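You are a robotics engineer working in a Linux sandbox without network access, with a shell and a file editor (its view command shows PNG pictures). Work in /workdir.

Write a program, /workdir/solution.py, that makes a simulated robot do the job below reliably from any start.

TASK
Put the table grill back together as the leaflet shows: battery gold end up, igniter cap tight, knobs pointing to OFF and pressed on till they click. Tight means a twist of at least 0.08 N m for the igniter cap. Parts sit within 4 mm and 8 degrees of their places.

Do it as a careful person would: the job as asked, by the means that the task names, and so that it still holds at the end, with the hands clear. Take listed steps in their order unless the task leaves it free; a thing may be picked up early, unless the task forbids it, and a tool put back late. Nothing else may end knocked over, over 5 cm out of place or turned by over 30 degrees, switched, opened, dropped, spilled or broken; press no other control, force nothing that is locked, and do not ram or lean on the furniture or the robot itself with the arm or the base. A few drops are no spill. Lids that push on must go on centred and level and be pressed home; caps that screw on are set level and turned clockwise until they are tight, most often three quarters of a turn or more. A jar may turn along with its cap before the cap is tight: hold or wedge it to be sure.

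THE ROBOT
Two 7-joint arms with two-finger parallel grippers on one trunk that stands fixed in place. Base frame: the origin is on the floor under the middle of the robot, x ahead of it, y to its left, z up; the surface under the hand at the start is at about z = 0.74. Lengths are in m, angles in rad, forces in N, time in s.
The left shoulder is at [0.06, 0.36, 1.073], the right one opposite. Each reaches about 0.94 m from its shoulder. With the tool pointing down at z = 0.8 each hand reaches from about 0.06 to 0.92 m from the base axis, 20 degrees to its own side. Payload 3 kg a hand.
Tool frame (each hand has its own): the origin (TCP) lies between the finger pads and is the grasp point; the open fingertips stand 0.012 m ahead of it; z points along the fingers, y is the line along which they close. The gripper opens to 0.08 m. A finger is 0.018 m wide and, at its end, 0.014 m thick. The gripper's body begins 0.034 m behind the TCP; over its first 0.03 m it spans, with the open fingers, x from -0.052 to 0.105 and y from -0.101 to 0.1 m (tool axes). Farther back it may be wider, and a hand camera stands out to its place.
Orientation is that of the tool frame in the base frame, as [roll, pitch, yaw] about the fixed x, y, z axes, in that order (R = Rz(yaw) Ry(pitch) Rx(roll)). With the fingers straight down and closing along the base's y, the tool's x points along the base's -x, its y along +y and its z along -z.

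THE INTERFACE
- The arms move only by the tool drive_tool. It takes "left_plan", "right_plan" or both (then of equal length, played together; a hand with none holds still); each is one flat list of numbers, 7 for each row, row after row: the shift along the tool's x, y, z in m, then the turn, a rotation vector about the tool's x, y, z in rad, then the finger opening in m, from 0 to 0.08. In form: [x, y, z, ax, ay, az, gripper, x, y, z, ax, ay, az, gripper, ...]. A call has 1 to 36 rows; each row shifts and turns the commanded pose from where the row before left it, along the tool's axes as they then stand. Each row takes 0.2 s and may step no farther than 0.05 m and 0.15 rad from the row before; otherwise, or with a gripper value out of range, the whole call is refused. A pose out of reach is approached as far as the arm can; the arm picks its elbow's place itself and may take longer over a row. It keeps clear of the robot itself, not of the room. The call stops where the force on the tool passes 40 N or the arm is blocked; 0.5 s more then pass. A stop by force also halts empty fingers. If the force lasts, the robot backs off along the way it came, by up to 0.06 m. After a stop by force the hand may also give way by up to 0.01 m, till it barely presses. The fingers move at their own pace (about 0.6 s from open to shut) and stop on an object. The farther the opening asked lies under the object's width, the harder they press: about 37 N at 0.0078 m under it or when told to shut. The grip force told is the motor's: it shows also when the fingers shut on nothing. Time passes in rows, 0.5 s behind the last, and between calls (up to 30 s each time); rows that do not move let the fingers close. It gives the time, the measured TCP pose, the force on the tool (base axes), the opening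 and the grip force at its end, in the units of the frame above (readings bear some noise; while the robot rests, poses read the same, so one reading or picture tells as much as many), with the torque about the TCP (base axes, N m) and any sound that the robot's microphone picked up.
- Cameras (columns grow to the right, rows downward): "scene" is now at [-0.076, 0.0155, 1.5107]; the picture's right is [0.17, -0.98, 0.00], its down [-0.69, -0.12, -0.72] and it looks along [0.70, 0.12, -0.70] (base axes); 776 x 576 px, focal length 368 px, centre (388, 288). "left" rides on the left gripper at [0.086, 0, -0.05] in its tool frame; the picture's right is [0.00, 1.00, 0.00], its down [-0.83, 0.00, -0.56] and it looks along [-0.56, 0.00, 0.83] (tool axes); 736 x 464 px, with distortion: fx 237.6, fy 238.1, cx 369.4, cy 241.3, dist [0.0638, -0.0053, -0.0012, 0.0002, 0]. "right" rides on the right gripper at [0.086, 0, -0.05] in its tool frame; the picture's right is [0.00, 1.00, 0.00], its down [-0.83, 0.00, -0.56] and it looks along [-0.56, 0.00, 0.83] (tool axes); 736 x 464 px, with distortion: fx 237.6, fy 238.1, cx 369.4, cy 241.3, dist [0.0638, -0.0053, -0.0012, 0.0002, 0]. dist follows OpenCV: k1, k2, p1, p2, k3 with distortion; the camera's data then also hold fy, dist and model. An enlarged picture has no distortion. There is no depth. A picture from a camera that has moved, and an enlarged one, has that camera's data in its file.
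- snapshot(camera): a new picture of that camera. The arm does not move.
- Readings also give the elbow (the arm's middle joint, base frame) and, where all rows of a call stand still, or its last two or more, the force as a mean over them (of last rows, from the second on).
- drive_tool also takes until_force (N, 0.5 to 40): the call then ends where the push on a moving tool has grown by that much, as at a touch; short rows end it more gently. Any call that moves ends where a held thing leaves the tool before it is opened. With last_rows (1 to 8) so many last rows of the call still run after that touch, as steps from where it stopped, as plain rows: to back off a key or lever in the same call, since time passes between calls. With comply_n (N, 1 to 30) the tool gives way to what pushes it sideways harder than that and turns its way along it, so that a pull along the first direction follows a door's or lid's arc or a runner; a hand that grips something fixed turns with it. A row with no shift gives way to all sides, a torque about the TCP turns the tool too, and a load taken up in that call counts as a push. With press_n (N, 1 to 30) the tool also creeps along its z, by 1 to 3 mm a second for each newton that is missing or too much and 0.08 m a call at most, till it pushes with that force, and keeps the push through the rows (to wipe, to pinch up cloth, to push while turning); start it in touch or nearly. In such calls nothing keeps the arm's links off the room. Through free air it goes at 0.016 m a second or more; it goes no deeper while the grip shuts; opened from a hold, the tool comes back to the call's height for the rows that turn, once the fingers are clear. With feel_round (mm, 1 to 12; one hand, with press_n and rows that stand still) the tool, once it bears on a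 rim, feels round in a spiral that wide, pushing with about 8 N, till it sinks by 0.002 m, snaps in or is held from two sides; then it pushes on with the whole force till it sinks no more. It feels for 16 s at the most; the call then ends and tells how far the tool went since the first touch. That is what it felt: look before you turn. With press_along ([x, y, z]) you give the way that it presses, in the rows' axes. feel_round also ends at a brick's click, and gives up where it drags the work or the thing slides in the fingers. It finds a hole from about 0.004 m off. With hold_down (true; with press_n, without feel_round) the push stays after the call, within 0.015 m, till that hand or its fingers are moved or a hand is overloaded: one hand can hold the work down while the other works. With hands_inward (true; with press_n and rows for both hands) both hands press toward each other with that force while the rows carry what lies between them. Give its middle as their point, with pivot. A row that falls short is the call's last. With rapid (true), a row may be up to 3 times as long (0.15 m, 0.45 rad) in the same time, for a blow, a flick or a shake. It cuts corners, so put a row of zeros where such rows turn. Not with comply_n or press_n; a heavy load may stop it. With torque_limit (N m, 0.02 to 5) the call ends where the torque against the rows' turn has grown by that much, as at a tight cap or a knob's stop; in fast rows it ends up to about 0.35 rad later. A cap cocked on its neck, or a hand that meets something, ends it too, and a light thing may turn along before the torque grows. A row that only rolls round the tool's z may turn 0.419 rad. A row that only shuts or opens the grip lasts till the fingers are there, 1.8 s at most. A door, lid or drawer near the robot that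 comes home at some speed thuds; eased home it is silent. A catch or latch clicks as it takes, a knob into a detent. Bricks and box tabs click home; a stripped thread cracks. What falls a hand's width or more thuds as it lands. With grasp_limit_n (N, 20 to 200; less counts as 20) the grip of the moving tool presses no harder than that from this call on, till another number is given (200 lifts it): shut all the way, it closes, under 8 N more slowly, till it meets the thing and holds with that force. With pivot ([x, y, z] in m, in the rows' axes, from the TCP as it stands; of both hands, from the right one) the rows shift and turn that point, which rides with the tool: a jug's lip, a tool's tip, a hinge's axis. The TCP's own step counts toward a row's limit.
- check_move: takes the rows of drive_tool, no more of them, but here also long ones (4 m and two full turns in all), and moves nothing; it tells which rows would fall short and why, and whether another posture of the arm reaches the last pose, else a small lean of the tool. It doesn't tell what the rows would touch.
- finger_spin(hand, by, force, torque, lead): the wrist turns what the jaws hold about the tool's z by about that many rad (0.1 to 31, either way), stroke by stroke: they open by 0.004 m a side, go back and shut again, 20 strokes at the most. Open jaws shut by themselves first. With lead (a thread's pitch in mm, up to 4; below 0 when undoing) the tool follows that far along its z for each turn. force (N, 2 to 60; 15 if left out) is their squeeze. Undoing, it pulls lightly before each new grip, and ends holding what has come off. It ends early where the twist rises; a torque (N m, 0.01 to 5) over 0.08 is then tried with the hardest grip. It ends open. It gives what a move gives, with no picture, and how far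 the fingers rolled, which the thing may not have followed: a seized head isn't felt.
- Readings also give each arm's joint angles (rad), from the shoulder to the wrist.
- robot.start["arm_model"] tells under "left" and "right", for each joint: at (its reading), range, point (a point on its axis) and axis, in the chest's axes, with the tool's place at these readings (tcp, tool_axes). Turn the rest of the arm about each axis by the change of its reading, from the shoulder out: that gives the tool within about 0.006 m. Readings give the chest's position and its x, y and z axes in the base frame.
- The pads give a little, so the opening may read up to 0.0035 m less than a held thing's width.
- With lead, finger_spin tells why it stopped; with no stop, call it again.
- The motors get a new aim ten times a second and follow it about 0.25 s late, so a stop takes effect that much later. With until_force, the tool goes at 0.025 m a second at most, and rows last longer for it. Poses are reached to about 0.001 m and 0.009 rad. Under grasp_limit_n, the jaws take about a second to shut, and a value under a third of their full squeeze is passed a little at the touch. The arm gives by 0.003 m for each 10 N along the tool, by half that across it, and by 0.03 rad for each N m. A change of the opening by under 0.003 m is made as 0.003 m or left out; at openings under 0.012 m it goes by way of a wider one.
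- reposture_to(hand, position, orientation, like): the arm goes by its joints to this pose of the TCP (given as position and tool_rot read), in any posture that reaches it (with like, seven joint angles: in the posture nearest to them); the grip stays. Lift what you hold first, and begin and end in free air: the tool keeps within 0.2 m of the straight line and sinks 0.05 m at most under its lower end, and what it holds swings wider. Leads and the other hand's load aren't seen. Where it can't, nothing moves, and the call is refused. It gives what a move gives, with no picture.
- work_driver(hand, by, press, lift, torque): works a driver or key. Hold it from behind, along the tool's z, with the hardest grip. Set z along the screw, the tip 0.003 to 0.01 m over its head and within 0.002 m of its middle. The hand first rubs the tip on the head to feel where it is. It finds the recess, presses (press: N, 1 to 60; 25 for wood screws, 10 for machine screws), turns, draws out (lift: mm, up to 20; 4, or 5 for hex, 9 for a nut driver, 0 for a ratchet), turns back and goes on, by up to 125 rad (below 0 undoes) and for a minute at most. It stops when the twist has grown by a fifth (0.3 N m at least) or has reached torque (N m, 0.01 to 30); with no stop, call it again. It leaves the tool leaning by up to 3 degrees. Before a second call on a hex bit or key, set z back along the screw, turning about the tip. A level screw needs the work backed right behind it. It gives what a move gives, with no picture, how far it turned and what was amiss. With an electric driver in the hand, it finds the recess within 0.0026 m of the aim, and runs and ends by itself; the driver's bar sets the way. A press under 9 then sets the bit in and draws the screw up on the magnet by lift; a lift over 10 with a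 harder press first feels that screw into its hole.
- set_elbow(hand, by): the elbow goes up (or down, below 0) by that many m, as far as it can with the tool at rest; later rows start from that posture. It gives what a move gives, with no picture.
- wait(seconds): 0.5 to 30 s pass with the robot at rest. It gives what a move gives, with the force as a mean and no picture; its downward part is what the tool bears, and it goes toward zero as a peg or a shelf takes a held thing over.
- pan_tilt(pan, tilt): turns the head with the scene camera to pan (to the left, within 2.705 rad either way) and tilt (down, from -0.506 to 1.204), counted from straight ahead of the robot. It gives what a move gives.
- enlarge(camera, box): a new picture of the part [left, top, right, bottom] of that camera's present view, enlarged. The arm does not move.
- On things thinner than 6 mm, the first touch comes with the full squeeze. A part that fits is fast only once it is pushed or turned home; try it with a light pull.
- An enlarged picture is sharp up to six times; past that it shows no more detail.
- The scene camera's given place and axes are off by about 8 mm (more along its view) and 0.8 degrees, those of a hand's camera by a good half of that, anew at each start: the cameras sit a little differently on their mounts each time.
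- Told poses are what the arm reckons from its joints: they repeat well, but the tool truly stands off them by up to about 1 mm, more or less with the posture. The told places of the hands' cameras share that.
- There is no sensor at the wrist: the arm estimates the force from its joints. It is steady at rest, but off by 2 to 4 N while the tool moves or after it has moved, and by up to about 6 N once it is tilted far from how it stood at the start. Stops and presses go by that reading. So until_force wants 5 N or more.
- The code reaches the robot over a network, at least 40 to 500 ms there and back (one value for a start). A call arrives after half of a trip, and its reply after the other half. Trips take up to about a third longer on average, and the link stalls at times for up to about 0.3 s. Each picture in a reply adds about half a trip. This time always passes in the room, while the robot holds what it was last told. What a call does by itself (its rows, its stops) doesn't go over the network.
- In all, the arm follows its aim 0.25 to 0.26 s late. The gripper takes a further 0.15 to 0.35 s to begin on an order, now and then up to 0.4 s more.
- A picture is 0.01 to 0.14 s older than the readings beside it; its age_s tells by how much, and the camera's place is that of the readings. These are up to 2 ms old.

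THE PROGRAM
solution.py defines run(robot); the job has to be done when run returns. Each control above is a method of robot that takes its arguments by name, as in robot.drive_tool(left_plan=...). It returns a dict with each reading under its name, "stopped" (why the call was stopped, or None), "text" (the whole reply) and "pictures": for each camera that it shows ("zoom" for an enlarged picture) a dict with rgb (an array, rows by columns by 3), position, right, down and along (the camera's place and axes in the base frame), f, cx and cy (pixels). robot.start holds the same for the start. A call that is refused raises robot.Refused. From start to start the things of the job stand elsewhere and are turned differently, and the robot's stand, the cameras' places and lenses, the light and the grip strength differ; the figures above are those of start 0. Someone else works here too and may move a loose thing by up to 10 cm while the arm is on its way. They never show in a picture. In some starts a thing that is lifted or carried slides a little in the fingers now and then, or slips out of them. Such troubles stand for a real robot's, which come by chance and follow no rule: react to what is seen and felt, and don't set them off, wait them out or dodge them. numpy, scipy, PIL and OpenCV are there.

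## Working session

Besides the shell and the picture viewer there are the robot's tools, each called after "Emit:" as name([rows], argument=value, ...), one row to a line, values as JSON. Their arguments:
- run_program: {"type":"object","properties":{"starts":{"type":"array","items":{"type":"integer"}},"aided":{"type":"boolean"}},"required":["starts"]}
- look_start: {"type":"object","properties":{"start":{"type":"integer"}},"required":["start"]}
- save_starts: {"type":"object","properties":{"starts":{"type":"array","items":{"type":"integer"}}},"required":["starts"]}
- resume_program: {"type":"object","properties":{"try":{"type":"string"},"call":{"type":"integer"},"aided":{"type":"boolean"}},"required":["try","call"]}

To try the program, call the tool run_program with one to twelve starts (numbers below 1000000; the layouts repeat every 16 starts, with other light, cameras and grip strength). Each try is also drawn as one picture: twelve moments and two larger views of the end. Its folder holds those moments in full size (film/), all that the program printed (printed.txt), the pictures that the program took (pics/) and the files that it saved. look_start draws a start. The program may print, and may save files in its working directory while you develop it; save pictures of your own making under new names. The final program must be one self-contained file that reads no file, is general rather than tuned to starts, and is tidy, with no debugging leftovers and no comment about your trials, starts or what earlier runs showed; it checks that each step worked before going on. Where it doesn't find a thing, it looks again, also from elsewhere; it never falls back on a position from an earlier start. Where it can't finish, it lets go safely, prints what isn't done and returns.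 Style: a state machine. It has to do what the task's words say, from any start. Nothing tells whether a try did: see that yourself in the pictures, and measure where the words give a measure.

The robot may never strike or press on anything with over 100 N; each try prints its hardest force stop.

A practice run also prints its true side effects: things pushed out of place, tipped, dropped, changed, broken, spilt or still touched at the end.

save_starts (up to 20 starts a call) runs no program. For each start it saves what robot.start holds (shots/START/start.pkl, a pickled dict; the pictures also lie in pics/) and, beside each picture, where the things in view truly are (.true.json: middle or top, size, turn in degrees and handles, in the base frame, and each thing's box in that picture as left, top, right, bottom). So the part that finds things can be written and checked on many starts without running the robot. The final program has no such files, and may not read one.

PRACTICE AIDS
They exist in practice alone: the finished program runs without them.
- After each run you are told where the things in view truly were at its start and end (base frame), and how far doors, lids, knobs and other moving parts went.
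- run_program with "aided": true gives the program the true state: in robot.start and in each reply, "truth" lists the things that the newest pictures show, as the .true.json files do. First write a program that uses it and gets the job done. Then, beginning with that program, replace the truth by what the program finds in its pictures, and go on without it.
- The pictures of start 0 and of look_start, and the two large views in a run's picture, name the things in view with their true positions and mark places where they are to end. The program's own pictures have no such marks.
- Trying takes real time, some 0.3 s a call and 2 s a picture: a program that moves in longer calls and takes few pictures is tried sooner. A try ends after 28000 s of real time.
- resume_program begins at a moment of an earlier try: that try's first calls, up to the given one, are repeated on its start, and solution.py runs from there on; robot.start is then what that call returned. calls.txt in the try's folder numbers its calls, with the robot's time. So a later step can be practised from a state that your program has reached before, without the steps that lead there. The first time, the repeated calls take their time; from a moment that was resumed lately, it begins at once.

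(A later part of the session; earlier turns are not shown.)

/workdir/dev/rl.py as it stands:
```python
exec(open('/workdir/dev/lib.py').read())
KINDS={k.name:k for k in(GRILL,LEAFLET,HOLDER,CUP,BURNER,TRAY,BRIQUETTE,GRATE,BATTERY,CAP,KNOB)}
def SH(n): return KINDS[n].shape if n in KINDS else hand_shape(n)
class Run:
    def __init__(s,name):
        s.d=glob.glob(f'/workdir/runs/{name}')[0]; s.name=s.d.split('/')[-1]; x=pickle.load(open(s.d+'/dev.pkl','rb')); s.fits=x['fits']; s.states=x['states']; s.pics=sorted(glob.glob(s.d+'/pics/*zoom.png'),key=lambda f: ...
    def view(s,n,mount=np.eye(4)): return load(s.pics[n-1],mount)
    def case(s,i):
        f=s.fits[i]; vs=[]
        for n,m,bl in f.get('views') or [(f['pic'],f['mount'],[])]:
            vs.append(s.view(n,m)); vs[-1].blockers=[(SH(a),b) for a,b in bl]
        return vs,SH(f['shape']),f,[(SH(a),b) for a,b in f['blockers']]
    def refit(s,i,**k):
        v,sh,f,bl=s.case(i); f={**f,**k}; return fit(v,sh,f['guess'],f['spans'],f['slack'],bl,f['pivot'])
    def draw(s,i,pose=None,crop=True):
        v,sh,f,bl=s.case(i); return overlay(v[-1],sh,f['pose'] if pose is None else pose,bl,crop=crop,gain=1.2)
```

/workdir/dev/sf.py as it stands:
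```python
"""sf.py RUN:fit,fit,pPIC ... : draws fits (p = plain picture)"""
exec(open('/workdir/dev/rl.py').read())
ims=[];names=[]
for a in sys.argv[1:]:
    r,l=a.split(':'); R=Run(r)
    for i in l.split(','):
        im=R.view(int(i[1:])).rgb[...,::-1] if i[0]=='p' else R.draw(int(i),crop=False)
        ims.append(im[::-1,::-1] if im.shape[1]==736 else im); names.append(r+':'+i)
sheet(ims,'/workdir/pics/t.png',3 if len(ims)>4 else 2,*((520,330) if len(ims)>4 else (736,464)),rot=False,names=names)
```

Emit:
run_program(starts=[17,18,19,21,22,24,25,26,28,29,30,31], aided=true)

```text
start 17: the program ran to its end; ended at 1372 s after 551 calls; force stops 0; side effects: none; picture: runs/014_start17/film.png
truly, at the start (base frame, m): table grill middle [0.738, 0.197, 0.788], turned -93.0 degrees; grease cup middle [0.814, -0.166, 0.751], turned -83.0 degrees; burner tube middle [0.598, 0.492, 0.75], turned -87.0 degrees; briquette tray middle [0.828, 0.533, 0.746], turned -78.0 degrees; cooking grate middle [0.61, 0.404, 0.757], turned -81.0 degrees; ceramic briquette middle [0.592, -0.024, 0.752], turned -98.0 degrees; ceramic briquette middle [0.683, -0.018, 0.752], turned -96.0 degrees; ceramic briquette middle [0.749, 0.003, 0.752], turned -81.0 degrees; ceramic briquette middle [0.807, 0.028, 0.752], turned -59.0 degrees; burner tube middle [0.684, 0.605, 0.75], turned -100.0 degrees; briquette tray middle [0.861, 0.638, 0.746], turned -80.0 degrees; cooking grate middle [0.824, 0.416, 0.757], turned -82.0 degrees; ceramic briquette middle [0.599, -0.094, 0.752], turned -65.0 degrees; ceramic briquette middle [0.655, -0.092, 0.752], turned -83.0 degrees; ceramic briquette middle [0.716, -0.08, 0.752], turned -108.0 degrees; ceramic briquette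 middle [0.85, -0.081, 0.752], turned -66.0 degrees
truly, at the end (base frame, m): table grill middle [0.737, 0.197, 0.788], turned -93.0 degrees; grease cup middle [0.776, 0.195, 0.779], turned -93.0 degrees; burner tube middle [0.777, 0.252, 0.781], turned -93.0 degrees; briquette tray middle [0.773, 0.138, 0.801], turned -93.0 degrees; cooking grate middle [0.772, 0.138, 0.845], turned -93.0 degrees; ceramic briquette middle [0.834, 0.25, 0.811], turned -91.0 degrees; ceramic briquette middle [0.753, 0.139, 0.811], turned -93.0 degrees; ceramic briquette middle [0.758, 0.253, 0.811], turned -92.0 degrees; ceramic briquette middle [0.797, 0.253, 0.811], turned 87.0 degrees; burner tube middle [0.773, 0.138, 0.781], turned -93.0 degrees; briquette tray middle [0.777, 0.253, 0.801], turned -93.0 degrees; cooking grate middle [0.778, 0.251, 0.845], turned 87.0 degrees; ceramic briquette middle [0.715, 0.142, 0.811], turned 87.0 degrees; ceramic briquette middle [0.791, 0.137, 0.811], turned -93.0 degrees; ceramic briquette middle [0.831, 0.136, 0.811], turned -94.0 degrees; ceramic briquette middle [0.72, 0.255, 0.811], turned 87.0 degrees
The grill is put together.

start 18: the program ran to its end; ended at 1354 s after 618 calls; force stops 0; side effects: none; picture: runs/014_start18/film.png
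truly, at the start (base frame, m): table grill middle [0.766, 0.048, 0.788], turned -109.0 degrees; grease cup middle [0.854, -0.342, 0.751], turned -87.0 degrees; burner tube middle [0.738, 0.383, 0.75], turned -101.0 degrees; briquette tray middle [0.922, 0.371, 0.746], turned -93.0 degrees; cooking grate middle [0.707, 0.293, 0.757], turned -95.0 degrees; ceramic briquette middle [0.598, -0.117, 0.752], turned -95.0 degrees; ceramic briquette middle [0.699, -0.134, 0.752], turned -101.0 degrees; ceramic briquette middle [0.778, -0.151, 0.752], turned -91.0 degrees; ceramic briquette middle [0.829, -0.161, 0.752], turned -98.0 degrees; burner tube middle [0.739, 0.444, 0.75], turned -92.0 degrees; briquette tray middle [0.814, 0.537, 0.746], turned -66.0 degrees; cooking grate middle [0.93, 0.252, 0.757], turned -92.0 degrees; ceramic briquette middle [0.624, -0.192, 0.752], turned -76.0 degrees; ceramic briquette middle [0.692, -0.223, 0.752], turned -98.0 degrees; ceramic briquette middle [0.762, -0.207, 0.752], turned -94.0 degrees; ceramic briquette middle [0.862, -0.242, 0.752], turned -60.0 degrees
truly, at the end (base frame, m): table grill middle [0.767, 0.048, 0.788], turned -109.0 degrees; grease cup middle [0.803, 0.035, 0.779], turned -109.0 degrees; burner tube middle [0.784, -0.018, 0.781], turned -109.0 degrees; briquette tray middle [0.82, 0.09, 0.801], turned -108.0 degrees; cooking grate middle [0.821, 0.09, 0.845], turned 71.0 degrees; ceramic briquette middle [0.876, 0.072, 0.811], turned -108.0 degrees; ceramic briquette middle [0.766, -0.011, 0.811], turned -109.0 degrees; ceramic briquette middle [0.801, 0.097, 0.811], turned 72.0 degrees; ceramic briquette middle [0.765, 0.109, 0.811], turned -109.0 degrees; burner tube middle [0.82, 0.089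, 0.78], turned 71.0 degrees; briquette tray middle [0.784, -0.018, 0.801], turned -109.0 degrees; cooking grate middle [0.784, -0.018, 0.845], turned -109.0 degrees; ceramic briquette middle [0.837, -0.036, 0.811], turned 71.0 degrees; ceramic briquette middle [0.802, -0.024, 0.811], turned -108.0 degrees; ceramic briquette middle [0.73, 0.0, 0.811], turned 71.0 degrees; ceramic briquette middle [0.837, 0.085, 0.811], turned 71.0 degrees
grasp: the burner has not come along
carry: the burner has not arrived
The grill is put together.

start 19: the program ran to its end; ended at 808 s after 348 calls; force stops 0; side effects: none; picture: runs/014_start19/film.png
truly, at the start (base frame, m): table grill middle [0.743, 0.15, 0.788], turned -82.0 degrees; grease cup middle [0.897, -0.217, 0.751], turned -91.0 degrees; burner tube middle [0.645, 0.463, 0.75], turned -87.0 degrees; briquette tray middle [0.822, 0.481, 0.746], turned -86.0 degrees; cooking grate middle [0.635, 0.37, 0.757], turned -92.0 degrees; ceramic briquette middle [0.593, -0.034, 0.752], turned -98.0 degrees; ceramic briquette middle [0.693, -0.04, 0.752], turned -82.0 degrees; ceramic briquette middle [0.752, -0.032, 0.752], turned -60.0 degrees; ceramic briquette middle [0.825, -0.022, 0.752], turned -100.0 degrees; burner tube middle [0.619, 0.518, 0.75], turned -89.0 degrees; briquette tray middle [0.715, 0.609, 0.746], turned -60.0 degrees; cooking grate middle [0.869, 0.372, 0.757], turned -88.0 degrees; ceramic briquette middle [0.623, -0.141, 0.752], turned -98.0 degrees; ceramic briquette middle [0.685, -0.142, 0.752], turned -95.0 degrees; ceramic briquette middle [0.748, -0.1, 0.752], turned -92.0 degrees; ceramic briquette middle [0.829, -0.104, 0.752], turned -96.0 degrees
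truly, at the end (base frame, m): table grill middle [0.743, 0.15, 0.788], turned -82.0 degrees; grease cup middle [0.781, 0.156, 0.779], turned 98.0 degrees; burner tube middle [0.773, 0.213, 0.781], turned -82.0 degrees; briquette tray middle [0.773, 0.212, 0.801], turned -82.0 degrees; cooking grate middle [0.635, 0.37, 0.757], turned -92.0 degrees; ceramic briquette middle [0.806, 0.103, 0.811], turned -82.0 degrees; ceramic briquette middle [0.671, -0.08, 0.752], turned -45.0 degrees; ceramic briquette middle [0.752, -0.032, 0.752], turned -60.0 degrees; ceramic briquette middle [0.825, -0.022, 0.752], turned -100.0 degrees; burner tube middle [0.789, 0.1, 0.781], turned -82.0 degrees; briquette tray middle [0.788, 0.1, 0.801], turned -82.0 degrees; cooking grate middle [0.869, 0.372, 0.757], turned -88.0 degrees; ceramic briquette middle [0.845, 0.109, 0.811], turned -82.0 degrees; ceramic briquette middle [0.711, -0.131, 0.752], turned -74.0 degrees; ceramic briquette middle [0.829, 0.22, 0.811], turned -82.0 degrees; ceramic briquette middle [0.731, 0.091, 0.811], turned 99.0 degrees
carry: the briquette has not arrived
grasp: the briquette has not come along
lay_down: something is in the way under the briquette
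grasp: something is in the way beside the briquette
grasp: something is in the way beside the briquette
grasp: something is in the way beside the briquette
Not fitted: briquette, briquette, briquette, briquette, grate, grate, battery, igniter cap, knob, knob.

start 21: the program ran to its end; ended at 938 s after 474 calls; force stops 0; side effects: none; picture: runs/014_start21/film.png
truly, at the start (base frame, m): table grill middle [0.713, 0.092, 0.788], turned -92.0 degrees; grease cup middle [0.837, -0.267, 0.751], turned -84.0 degrees; burner tube middle [0.684, 0.41, 0.75], turned -79.0 degrees; briquette tray middle [0.913, 0.429, 0.746], turned -97.0 degrees; cooking grate middle [0.667, 0.305, 0.757], turned -98.0 degrees; ceramic briquette middle [0.633, -0.063, 0.752], turned -93.0 degrees; ceramic briquette middle [0.696, -0.068, 0.752], turned -83.0 degrees; ceramic briquette middle [0.751, -0.098, 0.752], turned -97.0 degrees; ceramic briquette middle [0.827, -0.073, 0.752], turned -63.0 degrees; burner tube middle [0.739, 0.483, 0.75], turned -100.0 degrees; briquette tray middle [0.793, 0.564, 0.746], turned -106.0 degrees; cooking grate middle [0.887, 0.315, 0.757], turned -97.0 degrees; ceramic briquette middle [0.613, -0.172, 0.752], turned -71.0 degrees; ceramic briquette middle [0.686, -0.149, 0.752], turned -104.0 degrees; ceramic briquette middle [0.745, -0.165, 0.752], turned -91.0 degrees; ceramic briquette middle [0.827, -0.173, 0.752], turned -103.0 degrees
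truly, at the end (base frame, m): table grill middle [0.713, 0.092, 0.788], turned -92.0 degrees; grease cup middle [0.752, 0.091, 0.779], turned -92.0 degrees; burner tube middle [0.749, 0.034, 0.781], turned -92.0 degrees; briquette tray middle [0.748, 0.035, 0.801], turned -92.0 degrees; cooking grate middle [0.748, 0.033, 0.845], turned -92.0 degrees; ceramic briquette middle [0.695, 0.149, 0.811], turned 88.0 degrees; ceramic briquette middle [0.733, 0.147, 0.811], turned -92.0 degrees; ceramic briquette middle [0.728, 0.035, 0.811], turned 88.0 degrees; ceramic briquette middle [0.772, 0.146, 0.811], turned 88.0 degrees; burner tube middle [0.752, 0.148, 0.781], turned -92.0 degrees; briquette tray middle [0.753, 0.146, 0.801], turned -92.0 degrees; cooking grate middle [0.752, 0.147, 0.845], turned 88.0 degrees; ceramic briquette middle [0.81, 0.145, 0.811], turned 88.0 degrees; ceramic briquette middle [0.806, 0.033, 0.811], turned -92.0 degrees; ceramic briquette middle [0.691, 0.036, 0.811], turned 88.0 degrees; ceramic briquette middle [0.767, 0.034, 0.811], turned -92.0 degrees
grasp: the briquette has not come along
grasp: the grate has not come along
choose: no battery is in sight
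choose: no battery is in sight
choose: no battery is in sight
choose: no battery is in sight
Not fitted: battery, igniter cap, knob, knob.

start 22: the program ran to its end; ended at 1137 s after 526 calls; force stops 0; side effects: none; picture: runs/014_start22/film.png
truly, at the start (base frame, m): table grill middle [0.787, -0.01, 0.788], turned -90.0 degrees; grease cup middle [0.867, -0.298, 0.751], turned -77.0 degrees; burner tube middle [0.709, 0.356, 0.75], turned -94.0 degrees; briquette tray middle [0.907, 0.348, 0.746], turned -90.0 degrees; cooking grate middle [0.701, 0.213, 0.757], turned -96.0 degrees; ceramic briquette middle [0.659, -0.174, 0.752], turned -95.0 degrees; ceramic briquette middle [0.618, -0.088, 0.752], turned -85.0 degrees; ceramic briquette middle [0.779, -0.175, 0.752], turned -80.0 degrees; ceramic briquette middle [0.897, -0.191, 0.752], turned -56.0 degrees; burner tube middle [0.719, 0.408, 0.75], turned -89.0 degrees; briquette tray middle [0.803, 0.475, 0.746], turned -104.0 degrees; cooking grate middle [0.911, 0.233, 0.757], turned -92.0 degrees; ceramic briquette middle [0.609, -0.258, 0.752], turned -84.0 degrees; ceramic briquette middle [0.676, -0.238, 0.752], turned -98.0 degrees; ceramic briquette middle [0.835, -0.196, 0.752], turned -90.0 degrees; ceramic briquette middle [0.761, -0.254, 0.752], turned -102.0 degrees
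truly, at the end (base frame, m): table grill middle [0.787, -0.01, 0.788], turned -90.0 degrees; grease cup middle [0.826, -0.011, 0.779], turned -91.0 degrees; burner tube middle [0.825, 0.046, 0.781], turned -90.0 degrees; briquette tray middle [0.824, -0.067, 0.801], turned -90.0 degrees; cooking grate middle [0.824, 0.046, 0.845], turned 90.0 degrees; ceramic briquette middle [0.804, 0.046, 0.811], turned -90.0 degrees; ceramic briquette middle [0.882, 0.045, 0.811], turned -90.0 degrees; ceramic briquette middle [0.766, 0.048, 0.811], turned -91.0 degrees; ceramic briquette middle [0.804, -0.067, 0.811], turned -91.0 degrees; burner tube middle [0.824, -0.067, 0.781], turned -90.0 degrees; briquette tray middle [0.824, 0.046, 0.801], turned -91.0 degrees; cooking grate middle [0.824, -0.067, 0.845], turned -90.0 degrees; ceramic briquette middle [0.882, -0.069, 0.811], turned 90.0 degrees; ceramic briquette middle [0.844, 0.046, 0.811], turned 89.0 degrees; ceramic briquette middle [0.766, -0.067, 0.811], turned 89.0 degrees; ceramic briquette middle [0.843, -0.067, 0.811], turned -91.0 degrees
The grill is put together.

start 24: the program ran to its end; ended at 1401 s after 643 calls; force stops 0; side effects: none; picture: runs/014_start24/film.png
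truly, at the start (base frame, m): table grill middle [0.726, 0.081, 0.788], turned -88.0 degrees; grease cup middle [0.834, -0.205, 0.751], turned -95.0 degrees; burner tube middle [0.638, 0.439, 0.75], turned -92.0 degrees; briquette tray middle [0.855, 0.452, 0.746], turned -97.0 degrees; cooking grate middle [0.636, 0.332, 0.757], turned -89.0 degrees; ceramic briquette middle [0.602, -0.096, 0.752], turned -95.0 degrees; ceramic briquette middle [0.683, -0.085, 0.752], turned -76.0 degrees; ceramic briquette middle [0.768, -0.073, 0.752], turned -93.0 degrees; ceramic briquette middle [0.853, -0.075, 0.752], turned -105.0 degrees; burner tube middle [0.671, 0.511, 0.75], turned -99.0 degrees; briquette tray middle [0.862, 0.568, 0.746], turned -104.0 degrees; cooking grate middle [0.85, 0.331, 0.757], turned -99.0 degrees; ceramic briquette middle [0.596, -0.158, 0.752], turned -101.0 degrees; ceramic briquette middle [0.655, -0.165, 0.752], turned -72.0 degrees; ceramic briquette middle [0.758, -0.141, 0.752], turned -78.0 degrees; ceramic briquette middle [0.835, -0.141, 0.752], turned -79.0 degrees
truly, at the end (base frame, m): table grill middle [0.726, 0.081, 0.788], turned -88.0 degrees; grease cup middle [0.764, 0.084, 0.779], turned -88.0 degrees; burner tube middle [0.762, 0.139, 0.781], turned -88.0 degrees; briquette tray middle [0.766, 0.026, 0.801], turned -88.0 degrees; cooking grate middle [0.766, 0.026, 0.845], turned -88.0 degrees; ceramic briquette middle [0.702, 0.136, 0.811], turned 93.0 degrees; ceramic briquette middle [0.746, 0.025, 0.811], turned -88.0 degrees; ceramic briquette middle [0.74, 0.139, 0.811], turned 93.0 degrees; ceramic briquette middle [0.779, 0.14, 0.811], turned -87.0 degrees; burner tube middle [0.766, 0.025, 0.781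], turned -88.0 degrees; briquette tray middle [0.76, 0.139, 0.801], turned -87.0 degrees; cooking grate middle [0.762, 0.14, 0.845], turned 92.0 degrees; ceramic briquette middle [0.817, 0.143, 0.811], turned -88.0 degrees; ceramic briquette middle [0.823, 0.028, 0.811], turned -88.0 degrees; ceramic briquette middle [0.708, 0.024, 0.811], turned 92.0 degrees; ceramic briquette middle [0.786, 0.026, 0.811], turned -88.0 degrees
The grease cup is not in its seat yet.
carry: the briquette has slipped in the fingers
The grill is put together.

start 25: the program ran to its end; ended at 1184 s after 573 calls; force stops 0; side effects: none; picture: runs/014_start25/film.png
truly, at the start (base frame, m): table grill middle [0.705, 0.201, 0.788], turned -87.0 degrees; grease cup middle [0.849, -0.147, 0.751], turned -93.0 degrees; burner tube middle [0.612, 0.508, 0.75], turned -79.0 degrees; briquette tray middle [0.794, 0.528, 0.746], turned -84.0 degrees; cooking grate middle [0.636, 0.413, 0.757], turned -83.0 degrees; ceramic briquette middle [0.622, 0.026, 0.752], turned -101.0 degrees; ceramic briquette middle [0.682, 0.011, 0.752], turned -75.0 degrees; ceramic briquette middle [0.763, 0.008, 0.752], turned -107.0 degrees; ceramic briquette middle [0.854, 0.026, 0.752], turned -111.0 degrees; burner tube middle [0.616, 0.559, 0.75], turned -85.0 degrees; briquette tray middle [0.706, 0.65, 0.746], turned -106.0 degrees; cooking grate middle [0.828, 0.42, 0.757], turned -82.0 degrees; ceramic briquette middle [0.621, -0.043, 0.752], turned -93.0 degrees; ceramic briquette middle [0.707, -0.08, 0.752], turned -79.0 degrees; ceramic briquette middle [0.763, -0.056, 0.752], turned -78.0 degrees; ceramic briquette middle [0.862, -0.053, 0.752], turned -94.0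 degrees
truly, at the end (base frame, m): table grill middle [0.705, 0.201, 0.788], turned -87.0 degrees; grease cup middle [0.743, 0.204, 0.779], turned -87.0 degrees; burner tube middle [0.739, 0.26, 0.781], turned -86.0 degrees; briquette tray middle [0.746, 0.147, 0.801], turned -87.0 degrees; cooking grate middle [0.741, 0.261, 0.845], turned 94.0 degrees; ceramic briquette middle [0.721, 0.258, 0.811], turned -87.0 degrees; ceramic briquette middle [0.765, 0.148, 0.811], turned -87.0 degrees; ceramic briquette middle [0.797, 0.263, 0.811], turned -86.0 degrees; ceramic briquette middle [0.759, 0.261, 0.811], turned -86.0 degrees; burner tube middle [0.746, 0.146, 0.781], turned -86.0 degrees; briquette tray middle [0.74, 0.26, 0.801], turned -87.0 degrees; cooking grate middle [0.747, 0.146, 0.845], turned -87.0 degrees; ceramic briquette middle [0.688, 0.144, 0.811], turned 94.0 degrees; ceramic briquette middle [0.803, 0.152, 0.811], turned -86.0 degrees; ceramic briquette middle [0.682, 0.257, 0.811], turned 93.0 degrees; ceramic briquette middle [0.727, 0.146, 0.811], turned -87.0 degrees
The grill is put together.

start 26: the program ran to its end; ended at 1172 s after 562 calls; force stops 0; side effects: none; picture: runs/014_start26/film.png
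truly, at the start (base frame, m): table grill middle [0.74, 0.19, 0.788], turned -89.0 degrees; grease cup middle [0.821, -0.154, 0.751], turned -98.0 degrees; burner tube middle [0.58, 0.506, 0.75], turned -89.0 degrees; briquette tray middle [0.791, 0.554, 0.746], turned -86.0 degrees; cooking grate middle [0.625, 0.388, 0.757], turned -83.0 degrees; ceramic briquette middle [0.587, 0.011, 0.752], turned -107.0 degrees; ceramic briquette middle [0.662, -0.007, 0.752], turned -55.0 degrees; ceramic briquette middle [0.753, 0.01, 0.752], turned -103.0 degrees; ceramic briquette middle [0.866, 0.025, 0.752], turned -77.0 degrees; burner tube middle [0.577, 0.578, 0.75], turned -76.0 degrees; briquette tray middle [0.668, 0.689, 0.746], turned -104.0 degrees; cooking grate middle [0.838, 0.435, 0.757], turned -71.0 degrees; ceramic briquette middle [0.603, -0.073, 0.752], turned -95.0 degrees; ceramic briquette middle [0.66, -0.079, 0.752], turned -90.0 degrees; ceramic briquette middle [0.751, -0.077, 0.752], turned -76.0 degrees; ceramic briquette middle [0.817, -0.066, 0.752], turned -75.0 degrees
truly, at the end (base frame, m): table grill middle [0.74, 0.19, 0.788], turned -89.0 degrees; grease cup middle [0.777, 0.191, 0.779], turned -88.0 degrees; burner tube middle [0.776, 0.248, 0.781], turned -88.0 degrees; briquette tray middle [0.778, 0.135, 0.801], turned -89.0 degrees; cooking grate middle [0.78, 0.134, 0.845], turned -89.0 degrees; ceramic briquette middle [0.718, 0.247, 0.811], turned 92.0 degrees; ceramic briquette middle [0.72, 0.134, 0.811], turned 91.0 degrees; ceramic briquette middle [0.757, 0.248, 0.811], turned -88.0 degrees; ceramic briquette middle [0.796, 0.249, 0.811], turned -89.0 degrees; burner tube middle [0.778, 0.134, 0.781], turned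 -88.0 degrees; briquette tray middle [0.776, 0.248, 0.801], turned -89.0 degrees; cooking grate middle [0.776, 0.248, 0.845], turned 92.0 degrees; ceramic briquette middle [0.835, 0.136, 0.811], turned -90.0 degrees; ceramic briquette middle [0.797, 0.135, 0.811], turned -89.0 degrees; ceramic briquette middle [0.834, 0.249, 0.811], turned -86.0 degrees; ceramic briquette middle [0.758, 0.135, 0.811], turned -90.0 degrees
approach: the briquette is no longer where it was
The grill is put together.

start 28: the program ran to its end; ended at 1269 s after 600 calls; force stops 1, the hardest at 40 N; side effects: none; picture: runs/014_start28/film.png
truly, at the start (base frame, m): table grill middle [0.759, 0.132, 0.788], turned -102.0 degrees; grease cup middle [0.886, -0.22, 0.751], turned -87.0 degrees; burner tube middle [0.673, 0.441, 0.75], turned -88.0 degrees; briquette tray middle [0.848, 0.481, 0.746], turned -92.0 degrees; cooking grate middle [0.636, 0.343, 0.757], turned -88.0 degrees; ceramic briquette middle [0.632, -0.069, 0.752], turned -96.0 degrees; ceramic briquette middle [0.691, -0.055, 0.752], turned -82.0 degrees; ceramic briquette middle [0.761, -0.054, 0.752], turned -73.0 degrees; ceramic briquette middle [0.825, -0.059, 0.752], turned -71.0 degrees; burner tube middle [0.633, 0.484, 0.75], turned -82.0 degrees; briquette tray middle [0.767, 0.612, 0.746], turned -79.0 degrees; cooking grate middle [0.823, 0.359, 0.757], turned -80.0 degrees; ceramic briquette middle [0.622, -0.138, 0.752], turned -86.0 degrees; ceramic briquette middle [0.702, -0.133, 0.752], turned -51.0 degrees; ceramic briquette middle [0.76, -0.113, 0.752], turned -88.0 degrees; ceramic briquette middle [0.904, -0.085, 0.752], turned -115.0 degrees
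truly, at the end (base frame, m): table grill middle [0.759, 0.132, 0.788], turned -102.0 degrees; grease cup middle [0.796, 0.124, 0.779], turned -101.0 degrees; burner tube middle [0.783, 0.068, 0.781], turned -102.0 degrees; briquette tray middle [0.807, 0.179, 0.801], turned -102.0 degrees; cooking grate middle [0.785, 0.068, 0.845], turned -102.0 degrees; ceramic briquette middle [0.841, 0.057, 0.811], turned -102.0 degrees; ceramic briquette middle [0.728, 0.081, 0.811], turned -102.0 degrees; ceramic briquette middle [0.766, 0.073, 0.811], turned -102.0 degrees; ceramic briquette middle [0.751, 0.191, 0.811], turned 78.0 degrees; burner tube middle [0.807, 0.18, 0.781], turned -102.0 degrees; briquette tray middle [0.785, 0.069, 0.801], turned -102.0 degrees; cooking grate middle [0.808, 0.179, 0.845], turned 79.0 degrees; ceramic briquette middle [0.864, 0.166, 0.811], turned -102.0 degrees; ceramic briquette middle [0.804, 0.064, 0.811], turned 78.0 degrees; ceramic briquette middle [0.825, 0.175, 0.811], turned -102.0 degrees; ceramic briquette middle [0.788, 0.184, 0.811], turned 78.0 degrees
The grill is put together.

start 29: the program ran to its end; ended at 1147 s after 528 calls; force stops 0; side effects: none; picture: runs/014_start29/film.png
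truly, at the start (base frame, m): table grill middle [0.784, 0.116, 0.788], turned -72.0 degrees; grease cup middle [0.937, -0.235, 0.751], turned -107.0 degrees; burner tube middle [0.658, 0.438, 0.75], turned -77.0 degrees; briquette tray middle [0.849, 0.468, 0.746], turned -86.0 degrees; cooking grate middle [0.668, 0.328, 0.757], turned -85.0 degrees; ceramic briquette middle [0.638, -0.074, 0.752], turned -80.0 degrees; ceramic briquette middle [0.709, -0.09, 0.752], turned -91.0 degrees; ceramic briquette middle [0.795, -0.077, 0.752], turned -82.0 degrees; ceramic briquette middle [0.894, -0.076, 0.752], turned -58.0 degrees; burner tube middle [0.674, 0.493, 0.75], turned -86.0 degrees; briquette tray middle [0.837, 0.584, 0.746], turned -108.0 degrees; cooking grate middle [0.851, 0.35, 0.757], turned -95.0 degrees; ceramic briquette middle [0.633, -0.158, 0.752], turned -85.0 degrees; ceramic briquette middle [0.729, -0.149, 0.752], turned -87.0 degrees; ceramic briquette middle [0.802, -0.146, 0.752], turned -78.0 degrees; ceramic briquette middle [0.886, -0.163, 0.752], turned -70.0 degrees
truly, at the end (base frame, m): table grill middle [0.784, 0.116, 0.788], turned -72.0 degrees; grease cup middle [0.819, 0.128, 0.779], turned -72.0 degrees; burner tube middle [0.802, 0.182, 0.781], turned -72.0 degrees; briquette tray middle [0.802, 0.181, 0.801], turned -72.0 degrees; cooking grate middle [0.837, 0.073, 0.845], turned -72.0 degrees; ceramic briquette middle [0.893, 0.092, 0.811], turned -71.0 degrees; ceramic briquette middle [0.856, 0.199, 0.811], turned -73.0 degrees; ceramic briquette middle [0.746, 0.164, 0.811], turned -72.0 degrees; ceramic briquette middle [0.784, 0.176, 0.811], turned 109.0 degrees; burner tube middle [0.836, 0.073, 0.781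], turned -72.0 degrees; briquette tray middle [0.837, 0.074, 0.801], turned -72.0 degrees; cooking grate middle [0.802, 0.181, 0.845], turned 108.0 degrees; ceramic briquette middle [0.855, 0.08, 0.811], turned -72.0 degrees; ceramic briquette middle [0.821, 0.189, 0.811], turned -72.0 degrees; ceramic briquette middle [0.781, 0.056, 0.811], turned -72.0 degrees; ceramic briquette middle [0.818, 0.068, 0.811], turned -72.0 degrees
grasp: the grease cup has not come along
grasp: something is in the way beside the briquette
choose: no grate is in sight
choose: no grate is in sight
carry: the grate has not arrived
grasp: the battery has not come along
Not fitted: battery, igniter cap, knob, knob.

start 30: the program ran to its end; ended at 1596 s after 689 calls; force stops 0; side effects: none; picture: runs/014_start30/film.png
truly, at the start (base frame, m): table grill middle [0.727, 0.216, 0.788], turned -84.0 degrees; grease cup middle [0.821, -0.128, 0.751], turned -89.0 degrees; burner tube middle [0.63, 0.493, 0.75], turned -81.0 degrees; briquette tray middle [0.809, 0.565, 0.746], turned -89.0 degrees; cooking grate middle [0.613, 0.397, 0.757], turned -82.0 degrees; ceramic briquette middle [0.628, 0.044, 0.752], turned -124.0 degrees; ceramic briquette middle [0.698, 0.021, 0.752], turned -68.0 degrees; ceramic briquette middle [0.762, 0.065, 0.752], turned -79.0 degrees; ceramic briquette middle [0.888, 0.07, 0.752], turned -96.0 degrees; burner tube middle [0.599, 0.543, 0.75], turned -87.0 degrees; briquette tray middle [0.734, 0.68, 0.746], turned -90.0 degrees; cooking grate middle [0.853, 0.442, 0.757], turned -68.0 degrees; ceramic briquette middle [0.626, -0.075, 0.752], turned -85.0 degrees; ceramic briquette middle [0.69, -0.041, 0.752], turned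 -85.0 degrees; ceramic briquette middle [0.835, 0.043, 0.752], turned -85.0 degrees; ceramic briquette middle [0.865, -0.049, 0.752], turned -60.0 degrees
truly, at the end (base frame, m): table grill middle [0.726, 0.216, 0.788], turned -84.0 degrees; grease cup middle [0.765, 0.22, 0.779], turned 96.0 degrees; burner tube middle [0.758, 0.277, 0.781], turned -84.0 degrees; briquette tray middle [0.769, 0.164, 0.801], turned -84.0 degrees; cooking grate middle [0.771, 0.163, 0.845], turned -84.0 degrees; ceramic briquette middle [0.813, 0.283, 0.811], turned -83.0 degrees; ceramic briquette middle [0.711, 0.157, 0.811], turned 96.0 degrees; ceramic briquette middle [0.788, 0.165, 0.811], turned 96.0 degrees; ceramic briquette middle [0.775, 0.278, 0.811], turned 96.0 degrees; burner tube middle [0.77, 0.164, 0.781], turned -84.0 degrees; briquette tray middle [0.757, 0.276, 0.801], turned -83.0 degrees; cooking grate middle [0.757, 0.277, 0.845], turned 97.0 degrees; ceramic briquette middle [0.826, 0.17, 0.811], turned -83.0 degrees; ceramic briquette middle [0.699, 0.27, 0.811], turned -83.0 degrees; ceramic briquette middle [0.737, 0.274, 0.811], turned -84.0 degrees; ceramic briquette middle [0.75, 0.162, 0.811], turned -83.0 degrees
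approach: the briquette is no longer where it was
choose: no grate is in sight
choose: no grate is in sight
The grill is put together.

start 31: the program ran to its end; ended at 1240 s after 563 calls; force stops 0; side effects: none; picture: runs/014_start31/film.png
truly, at the start (base frame, m): table grill middle [0.709, 0.092, 0.788], turned -89.0 degrees; grease cup middle [0.807, -0.272, 0.751], turned -84.0 degrees; burner tube middle [0.701, 0.417, 0.75], turned -109.0 degrees; briquette tray middle [0.88, 0.418, 0.746], turned -85.0 degrees; cooking grate middle [0.675, 0.308, 0.757], turned -86.0 degrees; ceramic briquette middle [0.595, -0.099, 0.752], turned -92.0 degrees; ceramic briquette middle [0.679, -0.078, 0.752], turned -70.0 degrees; ceramic briquette middle [0.751, -0.092, 0.752], turned -106.0 degrees; ceramic briquette middle [0.873, -0.085, 0.752], turned -57.0 degrees; burner tube middle [0.685, 0.487, 0.75], turned -85.0 degrees; briquette tray middle [0.824, 0.565, 0.746], turned -104.0 degrees; cooking grate middle [0.871, 0.29, 0.757], turned -87.0 degrees; ceramic briquette middle [0.623, -0.163, 0.752], turned -93.0 degrees; ceramic briquette middle [0.686, -0.168, 0.752], turned -83.0 degrees; ceramic briquette middle [0.752, -0.175, 0.752], turned -116.0 degrees; ceramic briquette middle [0.819, -0.152, 0.752], turned -113.0 degrees
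truly, at the end (base frame, m): table grill middle [0.709, 0.092, 0.788], turned -89.0 degrees; grease cup middle [0.748, 0.092, 0.779], turned -89.0 degrees; burner tube middle [0.747, 0.036, 0.781], turned -90.0 degrees; briquette tray middle [0.747, 0.035, 0.801], turned -89.0 degrees; cooking grate middle [0.746, 0.149, 0.845], turned 91.0 degrees; ceramic briquette middle [0.688, 0.148, 0.811], turned -89.0 degrees; ceramic briquette middle [0.725, 0.147, 0.811], turned -90.0 degrees; ceramic briquette middle [0.727, 0.035, 0.811], turned -90.0 degrees; ceramic briquette middle [0.764, 0.149, 0.811], turned 91.0 degrees; burner tube middle [0.746, 0.149, 0.781], turned -89.0 degrees; briquette tray middle [0.745, 0.148, 0.801], turned 91.0 degrees; cooking grate middle [0.748, 0.035, 0.845], turned -89.0 degrees; ceramic briquette middle [0.802, 0.15, 0.811], turned 91.0 degrees; ceramic briquette middle [0.805, 0.037, 0.811], turned -90.0 degrees; ceramic briquette middle [0.688, 0.035, 0.811], turned -89.0 degrees; ceramic briquette middle [0.765, 0.036, 0.811], turned -90.0 degrees
lay_down: something is in the way under the briquette
lay_down: something is in the way under the briquette
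The knob is not in its seat yet.
The grill is put together.
```

```bash
cd /workdir; python3 dev/lg.py '014_start18' | grep -A3 burner | cut -c1-260 | head -20
```

```text
53 burner l w18 l5 r-8 x-28  up8 cpu 2 |AP .91
   ! c61 t122 l 5 z=58.0 w=0 F [-1.4 0.1 -1.0 ] e1.26 j3=0.1 stopped in row 5 (left hand): the held thing left the tool; the commanded pose is now the measured one | stopped in row 5 (left hand): the held
   ! TROUBLE the burner has not come along |SU .86
70 burner l w18 l5 r-8 x-28  up8 cpu 2 |AP .94
   ! c78 t157 l 17 z=134.2 w=0 F [-1.0 -0.2 0 ] e1.30 j3=0.1 stopped in row 4 (left hand): the held thing left the tool; the commanded pose is now the measured one | stopped in row 4 (left hand): the held
   ! TROUBLE the burner has not arrived |SU .86
87 burner l w18 l10 r-8 x-15  up10 cpu 2 |AP .95 |CA .94 |AI .80 x1.9 |CH .87 |CH .68 |CH .69 |CH .69 |CH .83 |CH .73 |CH .72 |CH .72
108 burner l w18 l5 r8 x-28  up9 cpu 1 |AP .92 z-4.2 |CA .96 P1.1 |AI .85 z3.8 |CH .89 |CH .76 |CH .75 |CH .87 x4.3 z-8.9 R10.2 P-2.4 |CH .87 |CH .80 |CH .80 |CH .80 |RE .87 |RE .76 x-1.1 |RE .76 x-3.1 y1.6 z1.7 |RE .78 x-6 y2.7 z2.4 R4.2 P-3.7
132 tray l w50 l10 r0 x-31  up6 cpu 1 |AP .92 |CA .90 |AI .85 |CH .82 |CH .93
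150 tray l w50 l20 r0 x-32  up2 cpu 0 |AP .92 |CA .89 |AI .89 x-1 |CH .89 |CH .92 |RE .83 x1.2 |RE .92
171 briq l w41 l-25 r0 x10  up2 cpu 3 |AP .74 |CA .93 |AI .75 y1.8 |AI .97 |CH .94 |CH .80 |CH .80 P1.1 |CH .80 P1.1
```

```bash
cd /workdir && python3 dev/lg.py '014_start18' 87 131 | grep -v '^ c[0-9]* .* [lr] 1 ' | cut -c1-190
```

```text
CHOOSE after call 87
 MOVE burner l w18 l10 r-8 x-15 (0.725,0.386 h-11 c0.1)->(0.770,013 h-19 c1.4) up10 cpu 2
APPROACH after call 87
 c88 t180 l 16 z=83.8 w=29.9 F [-1.3 -1.2 -0.4] e1.28 j3=0.1 err [-0.2 0.7 -1.4] [3.0 3.0 -3.]
 fit32 pic38 burner s=0.95 mm [0.8 1.2 -0.2] deg [0 0 -0.1]
 fit33 pic38 burner s=0.94 mm [0.4 1.4 -0.4] deg [0 0 -0.1]
GRASP after call 90
 c91 t184 l 10 uf z=39.9 w=29.9 F [-1.3 -0.6 1.4] e1.25 j3=0.1 err [0 -0.3 -0.1] [3.0 3.0 -1.]
 c92 t187 l 10 uf z=20.1 w=29.9 F [-0.7 -0.7 1.9] e1.24 j3=0.1 err [0.5 -0.2 0.1] [-8.0 -4.0 -0.]
 c94 t190 l 5 z=60.2 w=16.9 F [-0.2 -0.7 0.1] e1.26 j3=0.1 err [0.1 0 0.1] [0 2.0 0.]
CARRY after call 94
 c95 t194 l 16 z=126.8 w=16.9 F [-1.8 -1.1 0.5] e1.18 j3=0.1 err [1.6 -0.4 -1.9] [5.0 -2.0 8.]
 fit34 pic39 burner s=0.94 mm [0.2 0 -0.3] deg [-0.3 0.2 0.1]
AIM after call 97
 fit35 pic40 grill s=0.80 mm [1.9 0.8 0.7] deg [0 0 -0.2]
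PUT_IN after call 99
 c100 t199 l 10 uf z=83.1 w=16.9 F [-1.7 -0.9 0.2] e1.16 j3=0.1 err [-0.2 -0.7 0.6] [3.0 1.0 1.]
 c101 t202 l 11 uf z=62.1 w=16.9 F [-0.8 -0.3 0.9] e1.15 j3=0.1 err [0.4 -0.4 0.5] [-6.0 1.0 -7.]
 c103 t205 l 5 z=125.9 w=24.0 F [-0.6 -1.0 -0.7] e1.18 j3=0.1 err [-0.4 0 -1.0 ] [0 0 0.]
CHECK_SEAT after call 103
 fit36 pic41 grill s=0.87 mm [0.1 0.4 0.1] deg [0 0 -0.]
 fit37 pic41 burner s=0.68 mm [-0.3 -0.4 -0.2] deg [0 0.1 -0.3]
 fit38 pic41 burner s=0.69 mm [-0.3 -0.4 -0.1] deg [0 0.1 -0.3]
 fit39 pic41 burner s=0.69 mm [-0.3 -0.4 -0.1] deg [0 0.1 -0.3]
 HOME ['aside 0.5 proud 0.2 turned 0.2'] drift [-1.9 -1.3 -0.6]
CHANGE_VIEW after call 105
 c106 t214 l 31 z=170.6 w=24.0 F [0.4 -1.3 1.8] e1.19 j3=0.6 err [0.1 0.3 0 ] [3.0 -5.0 2.]
CHECK_SEAT after call 106
 fit40 pic42 grill s=0.83 mm [0.3 -0.4 -0.2] deg [0 0 0.1]
 fit41 pic41+42 burner s=0.73 mm [0.1 -0.3 -0.4] deg [-0.1 -0.1 0 ]
 fit42 pic41+42 burner s=0.72 mm [0.1 -0.3 -0.4] deg [0 -0.2 0 ]
 fit43 pic41+42 burner s=0.72 mm [0.1 -0.3 -0.4] deg [0 -0.2 0 ]
 HOME ['aside 0.4 proud 0.5 turned 0.2'] drift [-2.2 -0.9 -0.3]
CHOOSE after call 108
 MOVE burner l w18 l5 r8 x-28 (0.710,0.440 h16 c0)->(0.793,097 h-19 c1.2) up9 cpu 1
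APPROACH after call 108
 c109 t226 l 35 z=83.7 w=29.9 F [-0.9 -0.5 1.8] e1.27 j3=-0.3 err [-0.1 -0.8 -1.2] [-2.0 4.0 -4.]
 fit44 pic43 burner s=0.92 mm [-1.7 -0.4 -4.2] deg [0 0 -0.]
 fit45 pic43 tray s=0.96 mm [0.5 1.7 1.2] deg [0 0 -0.2]
GRASP after call 111
 c112 t231 l 11 uf z=36.6 w=29.9 F [-0.4 -0.8 1.2] e1.25 j3=-0.2 err [0.6 0 0.9] [-3.0 -3.0 7.]
 c113 t234 l 11 uf z=16.8 w=29.9 F [-1.3 -2.0 4.9] e1.24 j3=-0.2 err [0.1 -0.3 1.1] [-1.0 0 -5.]
 c115 t236 l 4 z=55.2 w=16.9 F [1.5 -0.4 -1.4] e1.26 j3=-0.2 err [-0.2 0.2 -1.3] [-1.0 2.0 -0.]
CARRY after call 115
 c116 t240 l 15 z=125.2 w=16.9 F [-0.5 0.3 0.2] e1.19 j3=-0.1 err [0.4 -0.2 0.9] [-2.0 -5.0 1.]
 fit46 pic44 burner s=0.96 mm [0.5 0.3 -0.5] deg [-0.1 1.1 0.2]
AIM after call 118
 fit47 pic45 grill s=0.85 mm [-0.8 0.5 3.8] deg [0 0 -0.]
PUT_IN after call 120
 c121 t246 l 10 uf z=80.4 w=16.9 F [0.3 -0.2 1.0 ] e1.17 j3=-0.1 err [0.7 0.2 -0.1] [-3.0 4.0 1.]
 c122 t249 l 11 uf z=59.8 w=16.9 F [0.4 -1.2 -0.4] e1.16 j3=-0.1 err [-0.1 -0.3 0.1] [6.0 3.0 -1.]
 c124 t252 l 5 z=124.8 w=24.0 F [-1.1 -1.3 0.4] e1.19 j3=-0.1 err [0 0.1 0 ] [0 0 0.]
CHECK_SEAT after call 124
 fit48 pic46 grill s=0.89 mm [-0.2 -0.1 0.2] deg [0 0 0.]
 fit49 pic46 burner s=0.76 mm [-0.5 -0.5 -0.2] deg [0 0 -0.]
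 fit50 pic46 burner s=0.75 mm [-0.5 -0.5 -0.2] deg [-0.1 0 0 ]
 fit51 pic46 burner s=0.87 mm [4.3 -0.6 -8.9] deg [10.2 -2.4 0 ]
 HOME ['aside 4.4 proud 11.6 turned 10.5'] drift [-1.2 -1.3 -0.1]
CHANGE_VIEW after call 126
 c127 t260 l 28 z=170.3 w=24.0 F [-0.2 -0.2 0.8] e1.20 j3=0.5 err [-0.2 -0.2 0.2] [2.0 0 -0.]
CHECK_SEAT after call 127
 fit52 pic47 grill s=0.87 mm [0.4 0.5 0.2] deg [0 0 0.]
 fit53 pic46+47 burner s=0.80 mm [-0.5 -0.6 -0.4] deg [0 0 -0.1]
 fit54 pic46+47 burner s=0.80 mm [-0.5 -0.6 -0.4] deg [0 0 -0.1]
 fit55 pic46+47 burner s=0.80 mm [-0.5 -0.6 -0.4] deg [0 0 -0.1]
 HOME ['aside 0.8 proud 0.4 turned 0.1'] drift [-1.7 -1.8 -0.3]
CHOOSE after call 129
REVIEW after call 129
 c130 t270 l 28 z=171.1 w=24.0 F [-0.9 -1.5 1.4] e1.19 j3=0.1 err [-0.1 0.2 0.8] [-1.0 -7.0 1.]
 fit56 pic48 grill s=0.87 mm [0.6 -0.6 0.3] deg [0 0 -0.1]
 fit57 pic48 burner s=0.76 mm [-1.1 0.6 0.2] deg [0 0 0.2]
 fit58 pic48 burner s=0.76 mm [-3.1 1.6 1.7] deg [0.1 0 0.2]
 fit59 pic48 burner s=0.78 mm [-6.0 2.7 2.4] deg [4.2 -3.7 0.4]
 HOME ['aside 1.2 proud 0.3 turned 0.1'] drift [-2.2 -1.2 -0.6]
```

```bash
cd /workdir && python3 dev/sf.py 014_start18:p43,p44,p47,p48
```

```text
(no output)
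```

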